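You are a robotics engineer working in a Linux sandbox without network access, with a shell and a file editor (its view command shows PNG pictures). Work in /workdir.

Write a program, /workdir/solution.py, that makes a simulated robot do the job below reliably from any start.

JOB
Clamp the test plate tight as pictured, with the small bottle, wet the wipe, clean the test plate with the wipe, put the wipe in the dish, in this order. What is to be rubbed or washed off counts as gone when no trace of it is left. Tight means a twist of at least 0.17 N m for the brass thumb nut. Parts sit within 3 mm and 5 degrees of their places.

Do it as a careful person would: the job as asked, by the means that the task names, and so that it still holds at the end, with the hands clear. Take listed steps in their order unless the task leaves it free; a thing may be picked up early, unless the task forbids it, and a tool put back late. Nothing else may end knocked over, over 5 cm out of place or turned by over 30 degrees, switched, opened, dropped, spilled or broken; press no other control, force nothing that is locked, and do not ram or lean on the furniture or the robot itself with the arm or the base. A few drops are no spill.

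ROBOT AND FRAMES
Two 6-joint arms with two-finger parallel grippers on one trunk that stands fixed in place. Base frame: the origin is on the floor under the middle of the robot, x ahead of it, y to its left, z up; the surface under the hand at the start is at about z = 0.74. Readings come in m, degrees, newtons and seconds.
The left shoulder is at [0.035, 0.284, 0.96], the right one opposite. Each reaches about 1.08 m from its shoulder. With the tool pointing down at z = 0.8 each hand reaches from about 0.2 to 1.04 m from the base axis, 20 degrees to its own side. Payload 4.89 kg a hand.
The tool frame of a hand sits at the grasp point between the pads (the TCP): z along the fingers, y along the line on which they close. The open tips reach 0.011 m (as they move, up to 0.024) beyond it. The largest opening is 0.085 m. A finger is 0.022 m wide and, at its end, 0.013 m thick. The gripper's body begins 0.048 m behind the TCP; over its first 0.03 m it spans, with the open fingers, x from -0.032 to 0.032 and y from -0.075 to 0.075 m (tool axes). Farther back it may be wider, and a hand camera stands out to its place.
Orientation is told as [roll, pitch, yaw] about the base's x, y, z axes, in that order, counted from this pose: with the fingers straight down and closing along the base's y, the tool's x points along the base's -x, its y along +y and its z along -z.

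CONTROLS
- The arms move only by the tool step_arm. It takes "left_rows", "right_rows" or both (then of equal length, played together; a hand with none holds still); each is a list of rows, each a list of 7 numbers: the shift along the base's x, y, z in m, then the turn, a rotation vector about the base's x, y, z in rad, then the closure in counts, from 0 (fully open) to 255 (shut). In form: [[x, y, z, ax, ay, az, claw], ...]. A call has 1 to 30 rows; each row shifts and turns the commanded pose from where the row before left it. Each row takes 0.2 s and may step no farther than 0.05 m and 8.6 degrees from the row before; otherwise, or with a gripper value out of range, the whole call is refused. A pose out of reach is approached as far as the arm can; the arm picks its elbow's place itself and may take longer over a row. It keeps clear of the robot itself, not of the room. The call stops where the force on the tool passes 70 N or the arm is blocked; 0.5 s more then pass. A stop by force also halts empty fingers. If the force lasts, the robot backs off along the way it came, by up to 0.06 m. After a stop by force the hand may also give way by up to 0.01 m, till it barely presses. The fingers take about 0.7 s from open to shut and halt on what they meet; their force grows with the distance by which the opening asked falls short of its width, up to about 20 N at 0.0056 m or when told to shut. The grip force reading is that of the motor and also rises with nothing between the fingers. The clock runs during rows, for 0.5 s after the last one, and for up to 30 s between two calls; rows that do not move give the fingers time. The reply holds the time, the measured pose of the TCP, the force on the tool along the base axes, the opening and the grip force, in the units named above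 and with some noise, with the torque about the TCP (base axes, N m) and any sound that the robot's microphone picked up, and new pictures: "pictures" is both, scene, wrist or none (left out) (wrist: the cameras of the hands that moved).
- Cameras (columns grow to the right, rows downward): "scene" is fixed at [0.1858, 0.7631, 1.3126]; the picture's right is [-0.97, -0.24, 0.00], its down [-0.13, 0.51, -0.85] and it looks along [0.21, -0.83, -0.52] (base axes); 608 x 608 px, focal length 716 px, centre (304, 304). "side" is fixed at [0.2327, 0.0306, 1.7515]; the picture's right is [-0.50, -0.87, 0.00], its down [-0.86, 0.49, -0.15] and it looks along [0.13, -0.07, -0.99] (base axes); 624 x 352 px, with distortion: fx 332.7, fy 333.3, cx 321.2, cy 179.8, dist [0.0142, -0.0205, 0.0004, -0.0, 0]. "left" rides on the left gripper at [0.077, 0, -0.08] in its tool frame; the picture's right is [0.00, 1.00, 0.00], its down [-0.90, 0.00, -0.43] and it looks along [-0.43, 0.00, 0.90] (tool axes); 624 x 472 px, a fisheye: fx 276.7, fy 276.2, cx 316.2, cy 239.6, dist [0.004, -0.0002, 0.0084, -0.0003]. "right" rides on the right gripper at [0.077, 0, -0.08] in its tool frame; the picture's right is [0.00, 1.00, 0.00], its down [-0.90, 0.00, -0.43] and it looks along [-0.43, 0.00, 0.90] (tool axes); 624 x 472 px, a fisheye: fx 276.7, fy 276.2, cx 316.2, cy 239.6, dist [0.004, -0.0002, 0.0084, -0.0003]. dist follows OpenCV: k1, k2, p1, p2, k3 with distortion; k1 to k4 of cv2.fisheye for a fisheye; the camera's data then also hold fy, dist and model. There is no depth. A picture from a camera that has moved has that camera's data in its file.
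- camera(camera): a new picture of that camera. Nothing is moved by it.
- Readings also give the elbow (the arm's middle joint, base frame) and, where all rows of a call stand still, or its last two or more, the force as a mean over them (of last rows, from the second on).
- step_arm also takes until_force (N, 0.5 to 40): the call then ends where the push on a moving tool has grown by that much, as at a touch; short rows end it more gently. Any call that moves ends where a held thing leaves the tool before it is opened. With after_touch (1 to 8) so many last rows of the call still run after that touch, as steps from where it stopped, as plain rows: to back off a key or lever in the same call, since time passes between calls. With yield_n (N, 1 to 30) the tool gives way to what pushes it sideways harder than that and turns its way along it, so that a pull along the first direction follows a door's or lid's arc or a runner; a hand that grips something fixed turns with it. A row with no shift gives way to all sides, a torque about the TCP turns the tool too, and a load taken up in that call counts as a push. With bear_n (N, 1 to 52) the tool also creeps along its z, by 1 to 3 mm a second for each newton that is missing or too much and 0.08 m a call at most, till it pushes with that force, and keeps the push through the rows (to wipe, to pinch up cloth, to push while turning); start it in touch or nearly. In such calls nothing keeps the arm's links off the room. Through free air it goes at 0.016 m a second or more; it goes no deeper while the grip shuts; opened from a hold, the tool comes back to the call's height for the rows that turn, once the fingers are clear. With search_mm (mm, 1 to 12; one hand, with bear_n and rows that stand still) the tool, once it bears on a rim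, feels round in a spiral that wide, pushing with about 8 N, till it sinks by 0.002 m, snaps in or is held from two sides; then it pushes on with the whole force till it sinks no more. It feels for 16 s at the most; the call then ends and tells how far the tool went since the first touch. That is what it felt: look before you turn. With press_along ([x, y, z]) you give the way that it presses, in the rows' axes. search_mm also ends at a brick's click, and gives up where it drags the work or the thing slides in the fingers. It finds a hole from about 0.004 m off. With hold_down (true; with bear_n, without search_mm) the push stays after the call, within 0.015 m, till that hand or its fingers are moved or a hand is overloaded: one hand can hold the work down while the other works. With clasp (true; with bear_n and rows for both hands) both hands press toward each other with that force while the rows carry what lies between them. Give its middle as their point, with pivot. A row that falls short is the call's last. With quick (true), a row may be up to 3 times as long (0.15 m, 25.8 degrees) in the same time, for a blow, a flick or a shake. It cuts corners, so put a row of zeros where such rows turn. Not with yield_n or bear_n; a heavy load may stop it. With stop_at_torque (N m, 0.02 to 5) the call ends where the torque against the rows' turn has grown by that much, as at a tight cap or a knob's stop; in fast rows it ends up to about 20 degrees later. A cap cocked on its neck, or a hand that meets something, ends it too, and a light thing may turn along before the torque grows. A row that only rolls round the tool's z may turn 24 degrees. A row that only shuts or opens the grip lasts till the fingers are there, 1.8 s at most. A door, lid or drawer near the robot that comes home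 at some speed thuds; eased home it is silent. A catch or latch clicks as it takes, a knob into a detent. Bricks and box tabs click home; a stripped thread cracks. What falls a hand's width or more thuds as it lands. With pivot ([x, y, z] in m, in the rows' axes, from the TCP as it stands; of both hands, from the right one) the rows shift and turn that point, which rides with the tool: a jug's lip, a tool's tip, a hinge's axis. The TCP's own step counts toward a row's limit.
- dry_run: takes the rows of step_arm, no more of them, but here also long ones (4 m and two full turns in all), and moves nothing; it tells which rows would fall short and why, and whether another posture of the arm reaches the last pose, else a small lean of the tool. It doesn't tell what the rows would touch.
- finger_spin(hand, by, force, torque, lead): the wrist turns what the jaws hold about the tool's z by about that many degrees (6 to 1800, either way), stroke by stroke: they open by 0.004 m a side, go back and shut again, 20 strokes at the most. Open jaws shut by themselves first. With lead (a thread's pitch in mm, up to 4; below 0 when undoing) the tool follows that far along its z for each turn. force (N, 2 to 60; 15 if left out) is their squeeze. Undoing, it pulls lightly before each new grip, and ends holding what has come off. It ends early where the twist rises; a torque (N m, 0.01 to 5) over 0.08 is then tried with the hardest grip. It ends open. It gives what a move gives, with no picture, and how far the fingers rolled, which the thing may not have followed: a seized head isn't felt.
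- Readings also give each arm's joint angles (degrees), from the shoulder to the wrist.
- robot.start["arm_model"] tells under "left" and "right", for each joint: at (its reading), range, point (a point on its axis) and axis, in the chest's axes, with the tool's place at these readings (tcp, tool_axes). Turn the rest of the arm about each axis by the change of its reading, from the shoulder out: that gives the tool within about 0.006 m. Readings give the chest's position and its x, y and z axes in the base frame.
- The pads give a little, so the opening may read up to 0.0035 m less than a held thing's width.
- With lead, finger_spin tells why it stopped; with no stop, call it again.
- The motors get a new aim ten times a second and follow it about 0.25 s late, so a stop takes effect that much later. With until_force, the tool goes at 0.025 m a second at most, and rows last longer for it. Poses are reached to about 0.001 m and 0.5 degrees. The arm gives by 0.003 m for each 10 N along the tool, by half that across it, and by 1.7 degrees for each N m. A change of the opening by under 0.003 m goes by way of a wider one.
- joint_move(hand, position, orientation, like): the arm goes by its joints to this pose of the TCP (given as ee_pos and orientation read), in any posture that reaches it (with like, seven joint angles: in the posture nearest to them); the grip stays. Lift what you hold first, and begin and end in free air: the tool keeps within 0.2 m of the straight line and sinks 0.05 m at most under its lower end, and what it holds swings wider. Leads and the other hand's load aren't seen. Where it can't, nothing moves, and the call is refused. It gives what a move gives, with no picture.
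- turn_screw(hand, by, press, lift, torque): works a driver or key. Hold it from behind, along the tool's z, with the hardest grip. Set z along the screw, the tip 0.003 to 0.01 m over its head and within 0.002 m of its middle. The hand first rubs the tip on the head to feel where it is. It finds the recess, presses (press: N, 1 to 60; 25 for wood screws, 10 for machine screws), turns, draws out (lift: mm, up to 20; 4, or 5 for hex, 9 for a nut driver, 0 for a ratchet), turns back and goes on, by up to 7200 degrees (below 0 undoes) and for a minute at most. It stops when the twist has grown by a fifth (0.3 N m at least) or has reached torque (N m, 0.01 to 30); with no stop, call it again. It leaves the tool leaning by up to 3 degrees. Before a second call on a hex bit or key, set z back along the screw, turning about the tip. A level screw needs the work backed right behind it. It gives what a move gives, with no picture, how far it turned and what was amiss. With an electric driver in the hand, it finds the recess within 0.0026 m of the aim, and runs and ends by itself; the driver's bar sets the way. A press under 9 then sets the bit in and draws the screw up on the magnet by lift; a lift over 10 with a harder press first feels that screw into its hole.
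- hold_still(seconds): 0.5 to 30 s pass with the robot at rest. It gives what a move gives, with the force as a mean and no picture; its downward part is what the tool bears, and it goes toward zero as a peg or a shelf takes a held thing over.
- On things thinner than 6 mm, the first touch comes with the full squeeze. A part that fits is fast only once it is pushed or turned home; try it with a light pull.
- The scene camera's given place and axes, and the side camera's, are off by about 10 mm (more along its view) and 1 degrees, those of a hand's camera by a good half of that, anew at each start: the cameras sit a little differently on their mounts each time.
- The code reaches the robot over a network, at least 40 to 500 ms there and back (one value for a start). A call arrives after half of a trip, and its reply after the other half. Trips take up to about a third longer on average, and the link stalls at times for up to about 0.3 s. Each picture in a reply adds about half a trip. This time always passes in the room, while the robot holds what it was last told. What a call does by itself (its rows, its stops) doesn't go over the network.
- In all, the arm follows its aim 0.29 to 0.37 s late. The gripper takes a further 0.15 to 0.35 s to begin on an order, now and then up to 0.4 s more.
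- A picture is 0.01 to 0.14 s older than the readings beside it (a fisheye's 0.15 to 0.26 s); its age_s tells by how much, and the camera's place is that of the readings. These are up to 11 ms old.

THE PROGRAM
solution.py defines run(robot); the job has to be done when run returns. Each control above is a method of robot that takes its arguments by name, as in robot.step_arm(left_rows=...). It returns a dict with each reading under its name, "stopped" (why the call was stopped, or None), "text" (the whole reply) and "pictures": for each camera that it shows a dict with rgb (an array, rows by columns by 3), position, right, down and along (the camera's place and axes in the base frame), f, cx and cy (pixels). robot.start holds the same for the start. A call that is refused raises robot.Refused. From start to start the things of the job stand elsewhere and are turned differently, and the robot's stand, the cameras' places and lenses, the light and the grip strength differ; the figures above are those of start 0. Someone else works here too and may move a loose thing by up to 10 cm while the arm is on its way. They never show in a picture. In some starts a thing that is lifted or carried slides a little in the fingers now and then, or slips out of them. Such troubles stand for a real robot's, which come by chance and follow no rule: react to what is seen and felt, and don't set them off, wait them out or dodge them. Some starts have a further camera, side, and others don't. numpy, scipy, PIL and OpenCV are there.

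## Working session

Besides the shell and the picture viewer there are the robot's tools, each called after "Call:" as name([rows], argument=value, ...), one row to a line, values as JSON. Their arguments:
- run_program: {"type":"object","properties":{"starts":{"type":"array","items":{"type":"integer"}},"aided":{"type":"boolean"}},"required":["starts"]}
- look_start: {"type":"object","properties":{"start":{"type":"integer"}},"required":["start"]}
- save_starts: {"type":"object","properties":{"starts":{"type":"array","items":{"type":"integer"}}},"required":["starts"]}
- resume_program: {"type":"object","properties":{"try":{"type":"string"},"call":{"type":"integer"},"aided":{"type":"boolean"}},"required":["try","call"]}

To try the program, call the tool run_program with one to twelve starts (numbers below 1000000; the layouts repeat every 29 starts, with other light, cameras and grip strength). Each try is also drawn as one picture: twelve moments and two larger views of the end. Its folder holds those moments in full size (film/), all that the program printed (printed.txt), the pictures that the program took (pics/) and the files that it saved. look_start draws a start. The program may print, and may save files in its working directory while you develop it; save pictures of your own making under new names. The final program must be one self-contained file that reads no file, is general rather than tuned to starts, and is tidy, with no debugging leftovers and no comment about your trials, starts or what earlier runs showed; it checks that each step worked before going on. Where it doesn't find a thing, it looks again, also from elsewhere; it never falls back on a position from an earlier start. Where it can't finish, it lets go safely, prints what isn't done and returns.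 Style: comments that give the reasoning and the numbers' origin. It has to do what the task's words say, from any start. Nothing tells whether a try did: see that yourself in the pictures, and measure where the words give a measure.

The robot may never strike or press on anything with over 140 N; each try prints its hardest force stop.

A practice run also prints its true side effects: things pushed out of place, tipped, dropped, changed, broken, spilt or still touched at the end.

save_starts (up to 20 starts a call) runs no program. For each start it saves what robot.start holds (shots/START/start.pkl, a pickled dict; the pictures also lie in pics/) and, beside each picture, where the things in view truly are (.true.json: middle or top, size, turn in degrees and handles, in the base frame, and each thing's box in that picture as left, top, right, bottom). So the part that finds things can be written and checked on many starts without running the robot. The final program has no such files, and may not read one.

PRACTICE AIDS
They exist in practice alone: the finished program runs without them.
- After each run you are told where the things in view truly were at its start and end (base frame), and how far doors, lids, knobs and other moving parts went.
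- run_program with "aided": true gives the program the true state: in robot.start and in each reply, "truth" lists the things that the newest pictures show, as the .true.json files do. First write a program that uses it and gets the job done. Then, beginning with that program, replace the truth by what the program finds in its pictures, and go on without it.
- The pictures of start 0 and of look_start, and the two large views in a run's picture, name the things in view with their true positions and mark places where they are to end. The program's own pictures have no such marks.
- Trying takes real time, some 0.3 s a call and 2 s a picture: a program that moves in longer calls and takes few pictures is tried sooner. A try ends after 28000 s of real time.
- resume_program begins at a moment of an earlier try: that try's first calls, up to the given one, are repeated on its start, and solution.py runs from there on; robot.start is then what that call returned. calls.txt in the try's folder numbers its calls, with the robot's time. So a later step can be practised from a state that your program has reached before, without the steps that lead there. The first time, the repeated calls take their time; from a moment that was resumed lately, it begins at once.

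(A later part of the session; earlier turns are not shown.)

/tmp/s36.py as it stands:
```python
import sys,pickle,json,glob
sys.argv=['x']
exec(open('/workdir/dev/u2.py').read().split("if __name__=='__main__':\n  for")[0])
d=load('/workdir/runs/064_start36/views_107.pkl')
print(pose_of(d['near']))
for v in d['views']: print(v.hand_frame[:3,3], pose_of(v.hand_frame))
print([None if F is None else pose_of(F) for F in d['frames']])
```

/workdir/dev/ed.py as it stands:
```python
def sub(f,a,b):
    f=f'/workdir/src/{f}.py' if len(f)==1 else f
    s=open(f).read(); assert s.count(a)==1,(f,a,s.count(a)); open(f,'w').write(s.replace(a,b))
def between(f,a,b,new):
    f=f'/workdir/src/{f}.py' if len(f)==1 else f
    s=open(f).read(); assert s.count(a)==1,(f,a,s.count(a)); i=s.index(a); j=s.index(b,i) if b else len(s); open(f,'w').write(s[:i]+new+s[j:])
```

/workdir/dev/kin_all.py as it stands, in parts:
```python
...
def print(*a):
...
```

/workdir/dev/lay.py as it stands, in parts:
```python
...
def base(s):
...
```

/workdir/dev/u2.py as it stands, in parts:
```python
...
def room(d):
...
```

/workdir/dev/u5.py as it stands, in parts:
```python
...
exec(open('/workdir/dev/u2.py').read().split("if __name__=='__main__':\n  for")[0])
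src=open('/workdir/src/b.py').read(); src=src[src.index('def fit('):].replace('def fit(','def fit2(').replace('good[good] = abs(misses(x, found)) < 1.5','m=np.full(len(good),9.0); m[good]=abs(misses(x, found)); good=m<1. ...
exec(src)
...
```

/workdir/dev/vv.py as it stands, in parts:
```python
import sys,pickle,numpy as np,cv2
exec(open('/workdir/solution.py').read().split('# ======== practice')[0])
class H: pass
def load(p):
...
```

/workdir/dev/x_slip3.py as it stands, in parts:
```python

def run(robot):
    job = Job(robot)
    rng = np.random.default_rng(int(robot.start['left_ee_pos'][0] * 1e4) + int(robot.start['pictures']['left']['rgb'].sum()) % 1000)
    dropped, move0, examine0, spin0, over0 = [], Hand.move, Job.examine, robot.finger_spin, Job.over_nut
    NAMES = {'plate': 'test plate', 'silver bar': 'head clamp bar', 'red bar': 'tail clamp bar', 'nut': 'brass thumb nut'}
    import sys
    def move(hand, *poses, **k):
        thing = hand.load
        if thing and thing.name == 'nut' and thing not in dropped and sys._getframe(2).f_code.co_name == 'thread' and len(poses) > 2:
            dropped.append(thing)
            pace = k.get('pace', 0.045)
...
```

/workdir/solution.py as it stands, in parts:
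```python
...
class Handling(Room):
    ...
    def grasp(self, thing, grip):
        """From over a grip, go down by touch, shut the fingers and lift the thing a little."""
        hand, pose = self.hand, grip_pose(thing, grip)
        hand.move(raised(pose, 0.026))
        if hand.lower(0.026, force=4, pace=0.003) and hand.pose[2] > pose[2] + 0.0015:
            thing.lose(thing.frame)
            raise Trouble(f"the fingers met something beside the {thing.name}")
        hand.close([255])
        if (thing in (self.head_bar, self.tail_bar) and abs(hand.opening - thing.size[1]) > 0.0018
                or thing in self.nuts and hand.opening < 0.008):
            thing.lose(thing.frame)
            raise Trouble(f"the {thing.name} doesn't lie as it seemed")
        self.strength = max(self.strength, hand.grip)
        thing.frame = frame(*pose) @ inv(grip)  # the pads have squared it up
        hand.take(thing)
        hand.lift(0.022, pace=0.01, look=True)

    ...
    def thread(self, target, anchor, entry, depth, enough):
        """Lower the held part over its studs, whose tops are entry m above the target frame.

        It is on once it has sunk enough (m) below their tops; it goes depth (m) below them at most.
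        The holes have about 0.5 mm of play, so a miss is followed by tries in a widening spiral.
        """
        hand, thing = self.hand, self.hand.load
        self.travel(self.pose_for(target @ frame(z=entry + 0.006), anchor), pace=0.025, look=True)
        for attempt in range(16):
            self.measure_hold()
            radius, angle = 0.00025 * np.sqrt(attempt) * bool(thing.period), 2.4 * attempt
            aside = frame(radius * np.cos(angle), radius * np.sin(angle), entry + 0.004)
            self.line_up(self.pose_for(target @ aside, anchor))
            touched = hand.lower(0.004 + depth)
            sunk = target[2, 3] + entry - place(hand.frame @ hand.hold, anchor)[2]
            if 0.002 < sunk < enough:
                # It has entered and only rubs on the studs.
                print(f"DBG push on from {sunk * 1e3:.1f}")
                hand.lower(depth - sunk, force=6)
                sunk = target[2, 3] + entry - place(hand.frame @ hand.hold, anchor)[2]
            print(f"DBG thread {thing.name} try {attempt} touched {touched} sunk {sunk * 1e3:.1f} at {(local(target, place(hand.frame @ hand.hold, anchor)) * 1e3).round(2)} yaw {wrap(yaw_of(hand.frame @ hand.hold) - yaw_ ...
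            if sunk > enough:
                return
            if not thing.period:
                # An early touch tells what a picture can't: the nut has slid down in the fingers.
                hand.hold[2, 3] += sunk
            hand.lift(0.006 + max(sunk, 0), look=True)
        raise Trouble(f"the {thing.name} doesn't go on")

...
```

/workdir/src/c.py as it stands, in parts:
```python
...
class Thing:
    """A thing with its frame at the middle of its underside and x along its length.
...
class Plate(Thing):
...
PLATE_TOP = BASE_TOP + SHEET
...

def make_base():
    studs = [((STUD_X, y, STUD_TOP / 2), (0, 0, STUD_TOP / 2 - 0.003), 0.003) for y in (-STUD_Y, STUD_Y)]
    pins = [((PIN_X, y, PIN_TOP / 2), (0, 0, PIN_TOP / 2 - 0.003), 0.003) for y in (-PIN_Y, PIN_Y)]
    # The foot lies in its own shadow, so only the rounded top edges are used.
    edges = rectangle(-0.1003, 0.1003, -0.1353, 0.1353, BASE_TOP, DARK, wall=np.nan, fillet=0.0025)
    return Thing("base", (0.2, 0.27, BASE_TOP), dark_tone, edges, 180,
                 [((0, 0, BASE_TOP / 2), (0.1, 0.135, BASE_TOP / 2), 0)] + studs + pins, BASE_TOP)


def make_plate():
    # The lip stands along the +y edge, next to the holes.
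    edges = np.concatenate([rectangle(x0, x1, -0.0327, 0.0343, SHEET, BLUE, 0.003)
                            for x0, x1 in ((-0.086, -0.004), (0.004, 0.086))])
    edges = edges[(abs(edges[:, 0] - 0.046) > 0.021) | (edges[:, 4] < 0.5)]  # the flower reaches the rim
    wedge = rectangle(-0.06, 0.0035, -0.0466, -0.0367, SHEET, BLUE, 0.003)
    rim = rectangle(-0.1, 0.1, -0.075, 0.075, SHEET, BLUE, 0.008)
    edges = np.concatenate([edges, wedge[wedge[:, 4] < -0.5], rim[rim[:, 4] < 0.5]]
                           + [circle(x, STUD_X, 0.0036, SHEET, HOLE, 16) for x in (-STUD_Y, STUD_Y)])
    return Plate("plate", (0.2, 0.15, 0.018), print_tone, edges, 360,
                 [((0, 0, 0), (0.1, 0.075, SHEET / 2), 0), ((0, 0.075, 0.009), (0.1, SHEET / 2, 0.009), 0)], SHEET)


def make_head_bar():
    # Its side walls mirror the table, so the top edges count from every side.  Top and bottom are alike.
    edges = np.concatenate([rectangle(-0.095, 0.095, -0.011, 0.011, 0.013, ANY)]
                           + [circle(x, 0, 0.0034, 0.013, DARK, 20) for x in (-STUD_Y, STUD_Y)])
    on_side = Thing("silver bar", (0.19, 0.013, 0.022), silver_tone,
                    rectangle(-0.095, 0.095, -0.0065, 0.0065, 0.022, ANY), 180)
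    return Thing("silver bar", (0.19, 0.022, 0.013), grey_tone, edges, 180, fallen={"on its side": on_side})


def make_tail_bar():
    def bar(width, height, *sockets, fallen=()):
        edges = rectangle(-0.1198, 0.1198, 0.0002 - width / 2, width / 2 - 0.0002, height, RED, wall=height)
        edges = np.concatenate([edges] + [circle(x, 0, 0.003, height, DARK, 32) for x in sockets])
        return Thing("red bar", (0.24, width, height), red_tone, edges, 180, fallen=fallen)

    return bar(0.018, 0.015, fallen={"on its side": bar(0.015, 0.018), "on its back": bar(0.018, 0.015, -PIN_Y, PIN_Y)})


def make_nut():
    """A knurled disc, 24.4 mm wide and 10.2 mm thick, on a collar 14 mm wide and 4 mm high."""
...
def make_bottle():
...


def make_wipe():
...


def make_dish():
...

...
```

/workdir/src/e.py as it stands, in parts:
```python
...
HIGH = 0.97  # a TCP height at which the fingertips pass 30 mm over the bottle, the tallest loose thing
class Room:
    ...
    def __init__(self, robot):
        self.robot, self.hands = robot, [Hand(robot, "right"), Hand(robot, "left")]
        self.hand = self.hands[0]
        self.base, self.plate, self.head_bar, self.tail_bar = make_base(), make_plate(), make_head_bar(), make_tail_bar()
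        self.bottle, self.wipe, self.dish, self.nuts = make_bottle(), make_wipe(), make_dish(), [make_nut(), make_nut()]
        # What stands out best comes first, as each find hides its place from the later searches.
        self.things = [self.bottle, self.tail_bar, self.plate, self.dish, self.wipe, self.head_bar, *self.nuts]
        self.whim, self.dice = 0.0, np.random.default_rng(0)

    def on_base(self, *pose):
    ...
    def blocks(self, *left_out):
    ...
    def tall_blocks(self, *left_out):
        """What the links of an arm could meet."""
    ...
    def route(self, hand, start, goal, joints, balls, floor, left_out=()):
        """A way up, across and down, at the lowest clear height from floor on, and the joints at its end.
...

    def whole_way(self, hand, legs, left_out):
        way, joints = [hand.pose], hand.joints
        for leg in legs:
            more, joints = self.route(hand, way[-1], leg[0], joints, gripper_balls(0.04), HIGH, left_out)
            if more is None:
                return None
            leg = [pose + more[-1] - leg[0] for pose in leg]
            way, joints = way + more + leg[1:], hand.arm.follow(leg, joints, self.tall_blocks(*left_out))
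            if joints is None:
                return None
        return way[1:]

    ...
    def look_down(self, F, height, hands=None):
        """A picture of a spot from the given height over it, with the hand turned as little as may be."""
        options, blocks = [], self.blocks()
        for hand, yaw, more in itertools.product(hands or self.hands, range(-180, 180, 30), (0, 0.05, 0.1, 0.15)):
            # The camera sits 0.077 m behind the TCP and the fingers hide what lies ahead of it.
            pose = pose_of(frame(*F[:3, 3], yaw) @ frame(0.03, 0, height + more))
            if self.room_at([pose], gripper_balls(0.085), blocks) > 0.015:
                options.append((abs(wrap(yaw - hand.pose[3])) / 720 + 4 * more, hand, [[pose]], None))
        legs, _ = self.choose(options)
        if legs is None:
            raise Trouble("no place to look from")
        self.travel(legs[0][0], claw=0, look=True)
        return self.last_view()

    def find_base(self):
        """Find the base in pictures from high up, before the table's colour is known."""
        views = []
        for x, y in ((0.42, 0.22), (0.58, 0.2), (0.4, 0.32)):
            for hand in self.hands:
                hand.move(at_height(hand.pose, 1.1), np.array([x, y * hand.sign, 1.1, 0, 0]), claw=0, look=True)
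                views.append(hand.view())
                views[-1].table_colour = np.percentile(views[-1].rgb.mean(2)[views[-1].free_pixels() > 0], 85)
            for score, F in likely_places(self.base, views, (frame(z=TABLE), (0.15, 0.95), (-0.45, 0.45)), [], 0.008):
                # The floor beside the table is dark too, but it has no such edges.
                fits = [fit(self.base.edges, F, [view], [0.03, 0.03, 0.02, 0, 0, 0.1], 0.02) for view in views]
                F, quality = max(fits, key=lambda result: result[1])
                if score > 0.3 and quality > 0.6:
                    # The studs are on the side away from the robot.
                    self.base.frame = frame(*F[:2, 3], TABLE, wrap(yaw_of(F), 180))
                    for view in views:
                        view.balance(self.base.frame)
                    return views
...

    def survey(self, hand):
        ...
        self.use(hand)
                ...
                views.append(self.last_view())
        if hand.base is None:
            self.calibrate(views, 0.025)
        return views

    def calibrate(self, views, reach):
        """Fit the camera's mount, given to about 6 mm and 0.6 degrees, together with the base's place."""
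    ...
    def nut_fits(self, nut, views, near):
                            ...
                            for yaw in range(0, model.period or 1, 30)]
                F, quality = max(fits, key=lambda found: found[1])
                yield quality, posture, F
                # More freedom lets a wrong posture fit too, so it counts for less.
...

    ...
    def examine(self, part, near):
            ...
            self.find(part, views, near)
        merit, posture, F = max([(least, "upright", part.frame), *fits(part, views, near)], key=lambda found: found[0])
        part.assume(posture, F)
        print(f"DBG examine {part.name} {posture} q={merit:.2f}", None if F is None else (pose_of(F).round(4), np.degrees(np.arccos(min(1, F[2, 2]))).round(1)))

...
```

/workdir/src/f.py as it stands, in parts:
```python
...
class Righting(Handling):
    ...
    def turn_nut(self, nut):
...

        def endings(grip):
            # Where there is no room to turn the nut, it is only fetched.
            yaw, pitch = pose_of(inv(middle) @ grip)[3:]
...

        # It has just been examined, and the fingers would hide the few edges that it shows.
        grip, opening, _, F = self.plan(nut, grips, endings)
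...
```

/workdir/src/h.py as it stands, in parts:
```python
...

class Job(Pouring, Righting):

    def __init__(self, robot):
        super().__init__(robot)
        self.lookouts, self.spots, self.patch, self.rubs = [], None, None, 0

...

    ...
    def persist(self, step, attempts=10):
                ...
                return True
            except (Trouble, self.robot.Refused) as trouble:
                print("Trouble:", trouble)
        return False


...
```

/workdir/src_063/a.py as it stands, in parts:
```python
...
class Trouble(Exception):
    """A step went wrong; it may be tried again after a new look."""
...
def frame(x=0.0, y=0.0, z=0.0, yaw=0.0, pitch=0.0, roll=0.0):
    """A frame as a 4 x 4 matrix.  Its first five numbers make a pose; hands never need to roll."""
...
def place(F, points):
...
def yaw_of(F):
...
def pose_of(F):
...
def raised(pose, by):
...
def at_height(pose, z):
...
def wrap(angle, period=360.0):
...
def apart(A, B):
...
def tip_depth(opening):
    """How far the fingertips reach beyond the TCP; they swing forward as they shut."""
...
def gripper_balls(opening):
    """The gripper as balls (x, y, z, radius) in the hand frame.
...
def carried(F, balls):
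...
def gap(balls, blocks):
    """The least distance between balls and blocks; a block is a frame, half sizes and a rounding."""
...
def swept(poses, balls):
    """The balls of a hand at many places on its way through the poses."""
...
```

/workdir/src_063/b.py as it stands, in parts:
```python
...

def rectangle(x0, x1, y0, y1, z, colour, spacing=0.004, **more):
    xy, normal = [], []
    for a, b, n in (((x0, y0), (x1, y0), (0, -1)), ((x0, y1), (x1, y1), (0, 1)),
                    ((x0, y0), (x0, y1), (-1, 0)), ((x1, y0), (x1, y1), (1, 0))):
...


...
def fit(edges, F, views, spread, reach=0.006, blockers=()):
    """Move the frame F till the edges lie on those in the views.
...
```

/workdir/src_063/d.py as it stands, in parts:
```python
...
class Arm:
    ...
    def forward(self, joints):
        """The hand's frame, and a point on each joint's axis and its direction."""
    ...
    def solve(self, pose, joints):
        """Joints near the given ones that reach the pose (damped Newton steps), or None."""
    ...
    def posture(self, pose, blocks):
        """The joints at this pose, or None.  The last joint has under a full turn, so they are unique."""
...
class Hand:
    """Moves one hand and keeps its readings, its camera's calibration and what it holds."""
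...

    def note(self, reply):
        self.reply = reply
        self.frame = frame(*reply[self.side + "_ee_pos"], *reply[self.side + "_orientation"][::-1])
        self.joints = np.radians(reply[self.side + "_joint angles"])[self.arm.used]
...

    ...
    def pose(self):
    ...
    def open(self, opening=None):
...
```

```bash
cd /workdir; cat >> /tmp/s36.py <<'EOF'
r,th=room(d)
st=pickle.load(open('/workdir/shots/7/start.pkl','rb'))
class R: start=st
hand=Hand(R,'left'); r.hand=hand
start=np.array([0.453,-0.39,0.828,-150,-0.1])
j=hand.arm.posture(start,[]); print(np.degrees(j), hand.arm.limits.T)
def clearance(j):
    F,points,_=hand.arm.forward(j); links=[*np.linspace(points[2],points[3],5),points[4],place(F,[0,0,0.242])]
    return [round(gap(np.c_[links,np.full(7,.065)],[b]),3) for b in r.tall_blocks()]
for z in np.arange(0.83,1.2,0.035):
    j2=hand.arm.solve(at_height(start,z),j); print(round(z,3),np.degrees(j2).round(),clearance(j2), round(gap(swept([at_height(start,z)],gripper_balls(0.085)),r.blocks()),3))
for goal in ([0.47,0.01,0.98,79.8,0],[0.49,-0.03,0.98,0,0]):
    print(r.route(hand,start,np.array(goal),j,gripper_balls(0.085),HIGH)[0])
EOF
python3 /tmp/s36.py | tail -16; grep -n "\[10[0-7] " runs/064_start36/dbg.txt | grep -v refused | cut -c1-150; grep -c refused runs/064_start36/dbg.txt; cat runs/064_start36/pics/$(ls runs/064_start36/pics | grep json | tail -1) | head -c 600
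```

```text
[ 0.508 -0.323  0.74  -0.202 -0.   ]
[ 0.597 -0.309  0.829] [ 0.597 -0.309  0.829 29.701  0.1  ]
[ 0.492 -0.296  0.879] [  0.492  -0.296   0.879 -59.8    -0.   ]
[ 0.453 -0.39   0.828] [   0.453   -0.39     0.828 -150.      -0.1  ]
[array([   0.481,   -0.233,    0.74 , -112.202,   -0.   ]), array([ 0.653,  0.139,  0.74 , 87.045, -0.   ]), array([  0.453,  -0.05 ,   0.756, -90.374,  -0.   ]), array([ 0.659, -0.19 ,  0.74 ,  9.555, -0.   ]), array([ 0.402, -0.261,  0.74 ,  7.815, -0.   ]), array([ 0.506, -0.051,  0.757, 89.739, -0.   ]), None, array([ 0.512, -0.316,  0.74 , -0.202, -0.   ])]
[ 55.539  70.021  25.126  95.139  89.9   -94.461] [[-166.  -91.   15.  -62.   28. -171.]
 [ 166.  108.  153.  269.  152.  171.]]
0.83 [ 56.  70.  25.  95.  90. -94.] [np.float64(0.267), np.float64(0.308), np.float64(0.415), np.float64(0.386), np.float64(0.133), np.float64(0.111), np.float64(0.091)] 0.055
0.865 [ 56.  69.  22.  91.  90. -94.] [np.float64(0.302), np.float64(0.329), np.float64(0.416), np.float64(0.39), np.float64(0.168), np.float64(0.146), np.float64(0.125)] 0.051
0.9 [ 56.  70.  14.  85.  90. -94.] [np.float64(0.3), np.float64(0.35), np.float64(0.415), np.float64(0.386), np.float64(0.203), np.float64(0.181), np.float64(0.159)] 0.061
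49:[101 p33 233s] DBG place nut 0.26 [ 0.508 -0.323  0.748 -0.202 -0.   ]
50:[107 p36 249s] DBG examine nut upright q=0.30 None
51:[107 p36 249s] DBG truth nut upright tilt 0 [ 0.061 -0.265  0.007] err None
52:[107 p36 249s] DBG place nut 0.22 [ 0.729  0.066  0.748 -0.202 -0.   ]
64:[107 p36 249s] Trouble: the left hand has no clear way
70:[107 p36 249s] DBG cpu 82
16
{"position": [0.5194, -0.3521, 0.9081], "right": [0.4991, -0.8665, 0.0006], "down": [-0.7819, -0.4501, 0.4313], "along": [-0.3734, -0.2158, -0.9022], "f": 276.7, "cx": 316.2, "cy": 239.6, "fy": 276.2, "dist": [0.004, -0.0002, 0.0084, -0.0003], "model": "fisheye", "age_s": 0.253}AttributeError: 'NoneType' object has no attribute 'degrees'

The above exception was the direct cause of the following exception:

Traceback (most recent call last):
  File "/tmp/s36.py", line 18, in <module>
    j2=hand.arm.solve(at_height(start,z),j); print(round(z,3),np.degrees(j2).round(),clearance(j2), round(gap(swept([at_height(start,z)],gripper_balls(0.085)),r.blocks()),3))
                                                              ~~~~~~~~~~^^^^
TypeError: loop of ufunc does not support argument 0 of type NoneType which has no callable degrees method
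```

```bash
cd /workdir; cat > /tmp/e4.py <<'EOF'
exec(open('/workdir/dev/ed.py').read())
between('f','        def endings(grip):\n            # Where there is no room','        # It has just been examined','''        spots = [(x, y, PLATE_TOP + 0.0125) for x in (-0.01, -0.045) for y in (0.075, 0, -0.075)]
        # Where there is no room to turn the nut, it is only fetched.
        fetch = [(3, 0)] if all(apart(nut.frame, self.on_base(*spot)) > 0.02 for spot in spots) else []
        balls = np.r_[gripper_balls(0.037), [(0, 0, -0.02, 0.0125)]]

        def endings(grip):
            yaw, pitch = pose_of(inv(middle) @ grip)[3:]
            way = np.round(np.cos(np.radians(yaw)))
            turns = [(0, 78), (0.5, 70)] if on_head else [(0, way * (tilt - 12)), (0.5, way * (tilt - 26))] * bool(way)
            for (cost, turn), spot, heading in itertools.product(turns + fetch, spots, range(0, 360, 45)):
                F = self.on_base(*spot, heading, turn) @ frame(yaw=-yaw) @ inv(middle)
                leg = [pose_of(F @ grip @ frame(z=back)) for back in (0, 0.05)]
                if -36 < pitch + turn < 80 and gap(carried(frame(*raised(leg[0], 0.006)), balls), around) > 0.002:
                    yield cost + abs(wrap(leg[0][3] - yaw_of(nut.frame @ grip))) / 720, leg, F

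''')
sub('e','''                options.append((abs(wrap(yaw - hand.pose[3])) / 720 + 4 * more, hand, [[pose]], None))
''','''                # An arm stretched so far that it can't rise may be shut in behind the bottle.
                cost = abs(wrap(yaw - hand.pose[3])) / 720 + 4 * more
                options += [(cost, hand, [[pose, at_height(pose, max(pose[2], HIGH))]], None),
                            (cost + 2, hand, [[pose]], None)]
''')
sub('e','''        if hand.base is None:
            self.calibrate(views, 0.025)
''','''        if not views:
            raise Trouble("no place to look from")
        if hand.base is None:
            self.calibrate(views, 0.025)
''')
EOF
python3 /tmp/e4.py; cat src/g.py
```

```text
# ---------------------------------------------------------------- the bottle

NOZZLE = 0.153
# Round the body from the side, the fingers 30 degrees below level.  The hand can then turn the
# bottle over by pitching alone, and the camera under it passes 33 mm over the table.
SIDE_GRIP = frame(z=0.085, pitch=-60) @ frame(z=0.005)


class Pouring(Handling):
    """Moving the bottle, and wetting the wipe with it.  It is always set down turned as it was."""

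    def __init__(self, robot):
        super().__init__(robot)
        self.shifted, self.dry, self.squirts = np.zeros(3), None, 0

    def bottle_spots(self, keep_clear, farthest=1.0):
        """Costs and frames of free spots on the table, those nearest to the bottle's own place first."""
        home = self.bottle.frame.copy()
        home[:3, 3] -= self.shifted
        around, spots = self.blocks(self.bottle), []
        for radius in (0, 0.015, 0.03, 0.06, 0.09, 0.12, 0.16, 0.2, 0.3):
            for turn in np.arange(0, 2 * np.pi, 0.02 / radius if radius else 7):
                F = frame(radius * np.cos(turn), radius * np.sin(turn)) @ home
                x, y, _ = local(self.base.frame, F[:3, 3])
                room = gap(carried(F, self.bottle.balls), around)
                # Its foot stays on the table, whose edges run 0.11 m before the base's middle and 0.29 m to its right.
                if radius <= farthest and (radius == 0 or x > -0.08 and y > -0.26 and room > 0.006):
                    if room > -0.003 and gap(keep_clear, self.bottle.blocks(F)) > 0.012:
                        spots.append((3 * radius + 0.5 * (radius > 0.035) + 0.3 * cramped(room / 2), F))
        return sorted(spots, key=lambda spot: spot[0])[:25]

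    def pours(self):
        """Costs and legs that turn the bottle over by 140 degrees, its nozzle staying over the wipe."""
        balls = np.r_[gripper_balls(0.05), carried(inv(SIDE_GRIP), self.bottle.balls[:-1])]
        around, out = self.blocks(self.bottle) + self.tall_blocks()[:1], []
        for yaw in range(-180, 180, 15):
            # The jet leaves aslant and lands 24 mm farther on.  The first pose stands back to see the wipe.
            over, leg = frame(*self.wipe.frame[:2, 3], TABLE, yaw) @ frame(-0.024), []
            for tilt, lowest in ((0, 0.225), (30, 0.19), (60, 0.15), (90, 0.1), (115, 0.06), (140, 0.038)):
                pose = pose_of(over @ frame(0 if tilt else -0.02, 0, lowest, 0, tilt) @ frame(z=-NOZZLE) @ SIDE_GRIP)
                more = [z for z in (0, 0.01, 0.02, 0.04) if gap(swept([raised(pose, z)], balls), around) > 0.015]
                leg += [raised(pose, z) for z in more[:1]]
            if len(leg) == 6 and gap(swept(leg, balls), around) > 0.008:
                out.append((30 * more[0], leg))
        return out

    def squeeze(self, force):
        """Tighten the grip on the bottle to this force.  The pads meet it at 110 counts; the motor heeds steps of 2."""
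        hand = self.hand
        while hand.grip < force and hand.claw < 134:
            hand.play([np.zeros(6)] * 3, [hand.claw + 2] * 3)
            print("DBG squeeze", hand.claw, hand.grip, self.strength)

    def grasp_bottle(self, half):
        """Close on the bottle with 9 N or more, lest it swing; if asked, with just half the strength.

        The grip rises in tenths of the strength up to six tenths, then in fifths.  Five tenths
        thus leave one small step for the squirt.  At times they are skipped; then it starts anew.
        """
        hand, force = self.hand, max(9, 0.45 * self.strength)
        hand.close([90, 110])
        self.squeeze(force)
        skipped = hand.claw
        for less in (1, 2, 3, 1, 2, 3):
            if not half or hand.grip < max(0.55 * self.strength, 13):
                break
            hand.set_claw(110)
            hand.play(np.zeros((3, 6)), [skipped - less] * 3)
            print("DBG squeeze", hand.claw, hand.grip, self.strength)
            self.squeeze(force)

    def take_bottle(self, spots, pours=((0, None),)):
        """Choose a hand, a side, a way to pour and a spot, and pick up the bottle; gives the last two."""
        bottle, options = self.bottle, []
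        around, fingers = self.blocks(bottle), gripper_balls(0.085)
        for side in range(-180, 180, 15):
            grip = frame(yaw=side) @ SIDE_GRIP

            def reach_in(cost, F):
                leg = [pose_of(F @ grip @ frame(z=back)) for back in (0.08, 0)]
                room = self.room_at(leg, fingers, around + bottle.blocks(F))
                return [(cost + cramped(room), leg, F)] if room > 0.001 else []

            # The open lid must not hang down into the wipe: it takes up to 20 mm more if it points ahead.
            # Pointing back, it comes close to the hand.
            lid, lid_back = np.clip(np.cos(np.radians([side, side + 180])), 0, 1)
            for cost, take, _ in reach_in(0.3 * lid_back, bottle.frame):
                puts = sorted((put for spot in spots for put in reach_in(*spot)), key=lambda put: put[0])[:4]
                for (more, put, F), (most, pour), hand in itertools.product(puts, pours, self.hands):
                    pour = pour and [raised(pose, 0.02 * lid) for pose in pour]
                    legs = [take] + ([pour + pour[-2::-1]] if pour else []) + [put[::-1]]
                    strain = sum(hand.arm.strain(leg[0]) for leg in legs) / 2
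                    total = cost + more + most + strain + (0.6 * lid if pour else 0)
                    options.append((total, hand, legs, (pour, F)))
        legs, choice = self.choose(options, [bottle])
        if legs is None:
            raise Trouble("no way to take the bottle")
        print(f"DBG plan bottle {self.hand.side}", *[leg[0].round(3) for leg in legs])
        hand, (before, grip) = self.hand, legs[0]
        self.travel(before, claw=0, look=True)
        self.see_cap()
        hand.move(grip, pace=0.015)
        self.grasp_bottle(half=choice[0] is not None)
        print(f"DBG grasp {hand.claw} {hand.opening} {hand.grip}")
        if abs(hand.opening - 0.049) > 0.004 or hand.grip < 6:
            bottle.lose(bottle.frame)
            raise Trouble("the bottle is not between the fingers")
        hand.take(bottle)
        hand.lift(0.02, pace=0.008)
        return choice

    def see_cap(self):
        """From the side, the cap shows if the bottle stands upright where it should."""
        view = self.last_view()
        s, h = np.meshgrid(np.arange(-0.027, 0.028, 0.002), np.arange(0.135, 0.144, 0.002))
        facing = frame(*self.bottle.frame[:3, 3], self.hand.pose[3])
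        navy = navy_tone(view.colours(place(facing, np.stack([0 * s, s, h], -1)))[0])
        # The lid may show on one side of it.
        inside, beside = navy[abs(s) < 0.011].mean(), min(navy[s > 0.021].mean(), navy[s < -0.021].mean())
        print(f"DBG cap {inside:.2f} {beside:.2f}")
        if inside < 0.6 or beside > 0.55:
            self.bottle.lose(self.bottle.frame)
            raise Trouble("the bottle is not where it should be")

    def put_bottle(self, F):
        """Set the bottle down, and keep count of how far this program has moved it in all."""
        self.shifted += F[:3, 3] - self.bottle.frame[:3, 3]
        self.bottle.frame = F
        self.set_down(F)
        self.look_at(self.bottle, 0.26)
        self.shifted += self.bottle.frame[:3, 3] - F[:3, 3]

    def shift_bottle(self, needed):
        """Move the bottle out of the balls that a hand needs, and at once out of the way of the nuts."""
        self.look_at(self.bottle, 0.26)
        spin = carried(self.base.frame, np.array([(STUD_X, y, 0.13, 0.1) for y in (-STUD_Y, STUD_Y)]))
        spots = self.bottle_spots(np.r_[needed, spin]) + [(cost + 0.7, F) for cost, F in self.bottle_spots(needed)]
        self.put_bottle(self.take_bottle(spots)[1])

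    def return_bottle(self):
        if np.linalg.norm(self.shifted) > 0.035:
            self.look_at(self.bottle, 0.26)
            self.put_bottle(self.take_bottle(self.bottle_spots(np.zeros((1, 4)), 0.035))[1])

    def wipe_colours(self, view):
        """The colours of those spots on the flat wipe that a picture shows."""
        u, v = np.mgrid[-0.03:0.031:0.004, -0.03:0.031:0.004]
        hand, spots = self.hand, place(self.wipe.frame, np.stack([u, v, 0 * u + 0.004], -1))
        rgb, seen = view.colours(spots)
        if hand.load:
            body = frame(*(hand.frame @ hand.hold)[:3, 3], hand.pose[3]) @ frame(z=0.06), (0.025, 0.023, 0.06), 0
            seen &= ~hidden(spots.reshape(-1, 3), view.camera[:3, 3], [body]).reshape(seen.shape)
        if seen.mean() < 0.2:
            raise Trouble("the wipe is out of sight")
        return rgb[seen]

    def squirt(self):
        """Turn the bottle over above the wipe and squeeze it one step harder.

        It gives 1.25 ml for each newton more, so 2.5 to 5 ml, and the wipe holds 5.
        """
        self.look_at(self.bottle, 0.26)
        self.look_at(self.wipe, 0.22)
        over_wipe = carried(self.wipe.frame, np.array([(0, 0, 0.1, 0.065)]))
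        spots = self.bottle_spots(over_wipe, 0.035) + self.bottle_spots(over_wipe)
        pour, spot = self.take_bottle(spots, self.pours())
        hand = self.hand
        self.travel(pour[0], look=True, pace=0.025)
        # From here the wipe is often overexposed, which takes away a third of its tone.
        print("DBG cover", grey_tone(self.wipe_colours(self.last_view())).mean(), len(self.wipe_colours(self.last_view())))
        if np.mean(grey_tone(self.wipe_colours(self.last_view())) > 0.3) < 0.85:
            raise Trouble("the wipe is not under the bottle")
        hand.move(*pour[1:], pace=0.025)
        self.squeeze(max(hand.grip + 0.03 * self.strength, 0.55 * self.strength))
        self.squirts += 1
        hand.move(*pour[-2::-1], pace=0.025)
        self.put_bottle(spot)

    def wipe_shade(self, hands=None):
        """How bright the darker part of the wipe is, compared with the table."""
        shades = self.wipe_colours(self.look_at(self.wipe, 0.22, hands)).mean(1)
        print("DBG shades from above", self.hand.side, np.percentile(shades, [10, 25, 50, 75, 90]).round(2))
        return np.percentile(shades, 25)

    def wet_wipe(self):
        """Wet the wipe, and see with the same camera that it has turned darker; soaked, it is so by 30 %."""
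        self.dry = self.dry or (self.wipe_shade(), self.hand)
        while not self.squirts or self.wipe_shade([self.dry[1]]) > 0.95 * self.dry[0]:
            if self.squirts == 3:
                raise Trouble("the wipe stays dry")
            self.squirt()
```

```bash
cd /workdir; cat > dev/final.py <<'EOF'
import glob,re
s=''.join(open(p).read() for p in sorted(glob.glob('/workdir/src/[a-h].py')))
L=[l for l in s.split('\n') if 'DBG' not in l]
s='\n'.join(L).replace('touched = hand.lower','hand.lower')
open('/workdir/solution.py','w').write(s)
compile(s,'solution.py','exec')
print(len(L),'lines; long ones:')
for i,l in enumerate(s.split('\n')):
    if len(l)>120: print(i+1,len(l),l.strip()[:150])
EOF
python3 dev/final.py; python3 -m pyflakes solution.py; python3 -m pycodestyle --max-line-length=120 solution.py 2>&1 | grep -v E501 | head; python3 - <<'EOF'
import ast
t=ast.parse(open('/workdir/solution.py').read())
print([n.name for n in ast.walk(t) if isinstance(n,(ast.FunctionDef,ast.ClassDef)) and not ast.get_docstring(n) and n.end_lineno-n.lineno>5])
names={n.name for n in ast.walk(t) if isinstance(n,ast.FunctionDef)}
used={n.id for n in ast.walk(t) if isinstance(n,ast.Name)}|{n.attr for n in ast.walk(t) if isinstance(n,ast.Attribute)}
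print('unused',names-used)
for f in ast.walk(t):
    if isinstance(f,ast.FunctionDef):
        st={n.id for n in ast.walk(f) if isinstance(n,ast.Name) and isinstance(n.ctx,ast.Store)}|{a.arg for a in f.args.args}
        ld={n.id for n in ast.walk(f) if isinstance(n,ast.Name) and isinstance(n.ctx,ast.Load)}
        if st-ld-{'_','self'}: print(f.name,st-ld)
EOF
```

```text
2143 lines; long ones:
397 122 return max((fit(edges, F, views, spread, reach, blockers) for edges in self.outlines), key=lambda found: found[1])
520 126 return Thing("nut", (0.025, 0.025, 0.015), brass_tone, edges, 0, [((0, 0, 0.0075), (0, 0, 0), 0.0125)], fallen=fallen)
529 125 on_rim = Thing("nut", (0.014, 0.025, 0.025), brass_tone, np.concatenate(rim), 360, [((0, 0, 0.0122), (0, 0, 0), 0.0125)])
865 121 self.base, self.plate, self.head_bar, self.tail_bar = make_base(), make_plate(), make_head_bar(), make_tail_bar()
1134 124 F, quality = fit(model.edges, F, views, [0.005] * 3 + [0.3, 0.3, 0.2 * bool(model.period)], 0.004, blockers)
1145 122 for start, (posture, model) in itertools.product([area[0], places[0][1], places[1][1]], thing.models.items()):
1488 121 grips.append((0, middle @ frame(yaw=yaw, pitch=pitch) @ frame(z=tip_depth(0) - min(deep, 0.004)), 0.025))
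1800 127 grips = [(15 * abs(x), frame(x, 0, 0.0295, yaw), 0.022) for x in (0, -0.015, 0.015, -0.035, 0.035) for yaw in (0, 180)]
1807 132 grips = [(40 * abs(x + 0.02), frame(yaw=yaw) @ frame(x, 0, 0.028), 0.018) for x in (-0.02, -0.05, 0.02) for yaw in (0, 180)]
python3.13: No module named pycodestyle
['rectangle', 'make_base', 'make_plate', 'make_head_bar', 'make_tail_bar', 'Job', 'run', '__init__', '__init__', 'template', '__init__', '__init__', 'note', '__init__', 'whole_way', 'set_right', 'endings']
unused {'run'}
examine {'merit'}
python3.13: No module named pyflakes
```

```bash
cd /workdir; cat > /tmp/e5.py <<'EOF'
exec(open('/workdir/dev/ed.py').read())
sub('c','''        return max((fit(edges, F, views, spread, reach, blockers) for edges in self.outlines), key=lambda found: found[1])
''','''        return best_fit(fit(edges, F, views, spread, reach, blockers) for edges in self.outlines)
''')
s=open('/workdir/src/b.py').read()
s+='''

def best_fit(fits):
    return max(fits, key=lambda found: found[1])
'''
open('/workdir/src/b.py','w').write(s)
sub('e','''                fits = [fit(self.base.edges, F, [view], [0.03, 0.03, 0.02, 0, 0, 0.1], 0.02) for view in views]
                F, quality = max(fits, key=lambda result: result[1])
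''','''                F, quality = best_fit(fit(self.base.edges, F, [view], [0.03, 0.03, 0.02, 0, 0, 0.1], 0.02)
                                      for view in views)
''')
sub('e','''                F, quality = max(fits, key=lambda found: found[1])
''','''                F, quality = best_fit(fits)
''')
sub('c','''        return Thing("nut", (0.025, 0.025, 0.015), brass_tone, edges, 0, [((0, 0, 0.0075), (0, 0, 0), 0.0125)], fallen=fallen)
''','''        ball = [((0, 0, 0.0075), (0, 0, 0), 0.0125)]
        return Thing("nut", (0.025, 0.025, 0.015), brass_tone, edges, 0, ball, fallen=fallen)
''')
sub('c','''brass_tone, np.concatenate(rim), 360, [((0, 0, 0.0122), (0, 0, 0), 0.0125)])
''','''brass_tone, np.concatenate(rim), 360,
                   [((0, 0, 0.0122), (0, 0, 0), 0.0125)])
''')
sub('e','''        self.base, self.plate, self.head_bar, self.tail_bar = make_base(), make_plate(), make_head_bar(), make_tail_bar()
        self.bottle, self.wipe, self.dish, self.nuts = make_bottle(), make_wipe(), make_dish(), [make_nut(), make_nut()]
''','''        self.base, self.plate, self.nuts = make_base(), make_plate(), [make_nut(), make_nut()]
        self.head_bar, self.tail_bar = make_head_bar(), make_tail_bar()
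        self.bottle, self.wipe, self.dish = make_bottle(), make_wipe(), make_dish()
''')
sub('e','''        self.whim, self.dice = 0.0, np.random.default_rng(0)
''','''        self.whim, self.dice = 0.0, np.random.default_rng(0)  # how much chance goes into choices after a trouble
''')
sub('e','''                F, quality = fit(model.edges, F, views, [0.005] * 3 + [0.3, 0.3, 0.2 * bool(model.period)], 0.004, blockers)
''','''                spread = [0.005] * 3 + [0.3, 0.3, 0.2 * bool(model.period)]
                F, quality = fit(model.edges, F, views, spread, 0.004, blockers)
''')
sub('e','''            for start, (posture, model) in itertools.product([area[0], places[0][1], places[1][1]], thing.models.items()):
''','''            starts = area[0], places[0][1], places[1][1]
            for start, (posture, model) in itertools.product(starts, thing.models.items()):
''')
sub('f','''                grips.append((0, middle @ frame(yaw=yaw, pitch=pitch) @ frame(z=tip_depth(0) - min(deep, 0.004)), 0.025))
''','''                back = tip_depth(0) - min(deep, 0.004)
                grips.append((0, middle @ frame(yaw=yaw, pitch=pitch) @ frame(z=back), 0.025))
''')
sub('h','''frame(x, 0, 0.0295, yaw), 0.022) for x in''','''frame(x, 0, 0.0295, yaw), 0.022)
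                 for x in''')
sub('h','''frame(x, 0, 0.028), 0.018) for x in''','''frame(x, 0, 0.028), 0.018)
                 for x in''')
sub('e','''        merit, posture, F = max([(least''','''        _, posture, F = max([(least''')
sub('e','''{posture} q={merit:.2f}"''','''{posture} q={_:.2f}"''')
sub('b','''def rectangle(x0, x1, y0, y1, z, colour, spacing=0.004, **more):
''','''def rectangle(x0, x1, y0, y1, z, colour, spacing=0.004, **more):
    """Edge points round a rectangle; its corners, which may be rounded, are left out."""
''')
sub('c','''def make_base():
''','''def make_base():
    """A dark slab with two threaded studs at its back and two catch pins at its front."""
''')
sub('c','''    # The lip stands along the +y edge, next to the holes.
''','''    """A printed sheet whose lip stands along the +y edge, next to the holes."""
''')
sub('c','''    # Its side walls mirror the table, so the top edges count from every side.  Top and bottom are alike.
''','''    """The silver bar.  Its walls mirror the table, so the top edges count from every side; it has no wrong way up."""
''')
sub('c','''def make_tail_bar():
''','''def make_tail_bar():
    """The red bar, with two sockets in its underside."""
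''')
sub('e','''    def whole_way(self, hand, legs, left_out):
''','''    def whole_way(self, hand, legs, left_out):
        """The poses from where the hand is through all legs, or None if there is no way."""
''')
sub('h','''class Job(Pouring, Righting):

''','''class Job(Pouring, Righting):
    """The steps of the job.  Each looks first at what is already done, so it can be tried again."""

''')
sub('h','''def run(robot):
''','''def run(robot):
    """The order of clamping is that of the leaflet: plate, silver bar, nuts tight, red bar till it clicks."""
''')
sub('d','''    def note(self, reply):
''','''    def note(self, reply):
        """Take in the readings of a reply."""
''')
sub('h','''            except (Trouble, self.robot.Refused) as trouble:
''','''            except Exception as trouble:  # whatever it is, the hand must not be left holding something
''')
EOF
python3 /tmp/e5.py; python3 dev/final.py; for d in runs/057_* runs/060_*; do echo "$(basename $d): $(sed -E 's/^\[[0-9]+ [0-9]+s\] //; s/Trouble: //' $d/printed.txt | cut -c1-60 | uniq -c | sed 's/^ *//' | tr '\n' ';' | cut -c1-420)"; done
```

```text
2162 lines; long ones:
057_start59: 1 Done.;
057_start64: 1 the red bar doesn't go on;1 Done.;
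057_start66: 1 stopped in row 8 (left hand): the held thing left the tool; ;1 Done.;
057_start68: 1 the plate is not where it was;1 Done.;
057_start75: 1 Done.;
057_start76: 1 Done.;
057_start77: 1 Done.;
057_start78: 1 Done.;
057_start81: 1 Done.;
057_start83: 1 the silver bar is not where it was;1 stopped in row 5 (left hand): the held thing left the tool; ;1 Done.;
057_start85: 1 Done.;
057_start86: 1 Done.;
060_start102: 1 stopped in row 5 (left hand): the held thing left the tool; ;1 the nut is not on its stud;1 Done.;
060_start104: 1 stopped in row 1 (right hand): the held thing left the tool;;9 the red bar is not where it was;1 Not done: click the red bar on; wet the wipe; clean the plat;
060_start112: 1 Done.;
060_start115: 1 Done.;
060_start87: 1 Done.;
060_start88: 1 stopped in row 5 (left hand): the held thing left the tool; ;1 the red bar is not where it was;1 the wipe is not to be seen;9 the wipe is not under the bottle;1 Not done: wet the wipe; clean the plate; put the wipe in the;
060_start89: 1 Done.;
060_start90: 1 Done.;
060_start91: 1 the nut doesn't run down;1 Done.;
060_start92: 1 Done.;
060_start93: 1 the red bar is not where it was;1 Done.;
060_start98: 1 the plate is not where it was;1 the nut is held fast;1 stopped in row 1 (left hand): the held thing left the tool; ;1 the nut is not in the fingers as it should be;1 stopped in row 3 (left hand): the held thing left the tool; ;1 the nut is held fast;5 the nut is not where it was;1 Not done: tighten the left nut; tighten the right nut; click;
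```

```bash
cd /workdir; python3 dev/final.py; grep -n -i "DBG\|truth\|open(\"\|pickle" solution.py; cp -r src src_065; cp solution.py sol_065.py; md5sum solution.py
```

```text
2162 lines; long ones:
d483b719da86afbdf4e99e6a2d6d761d  solution.py
```

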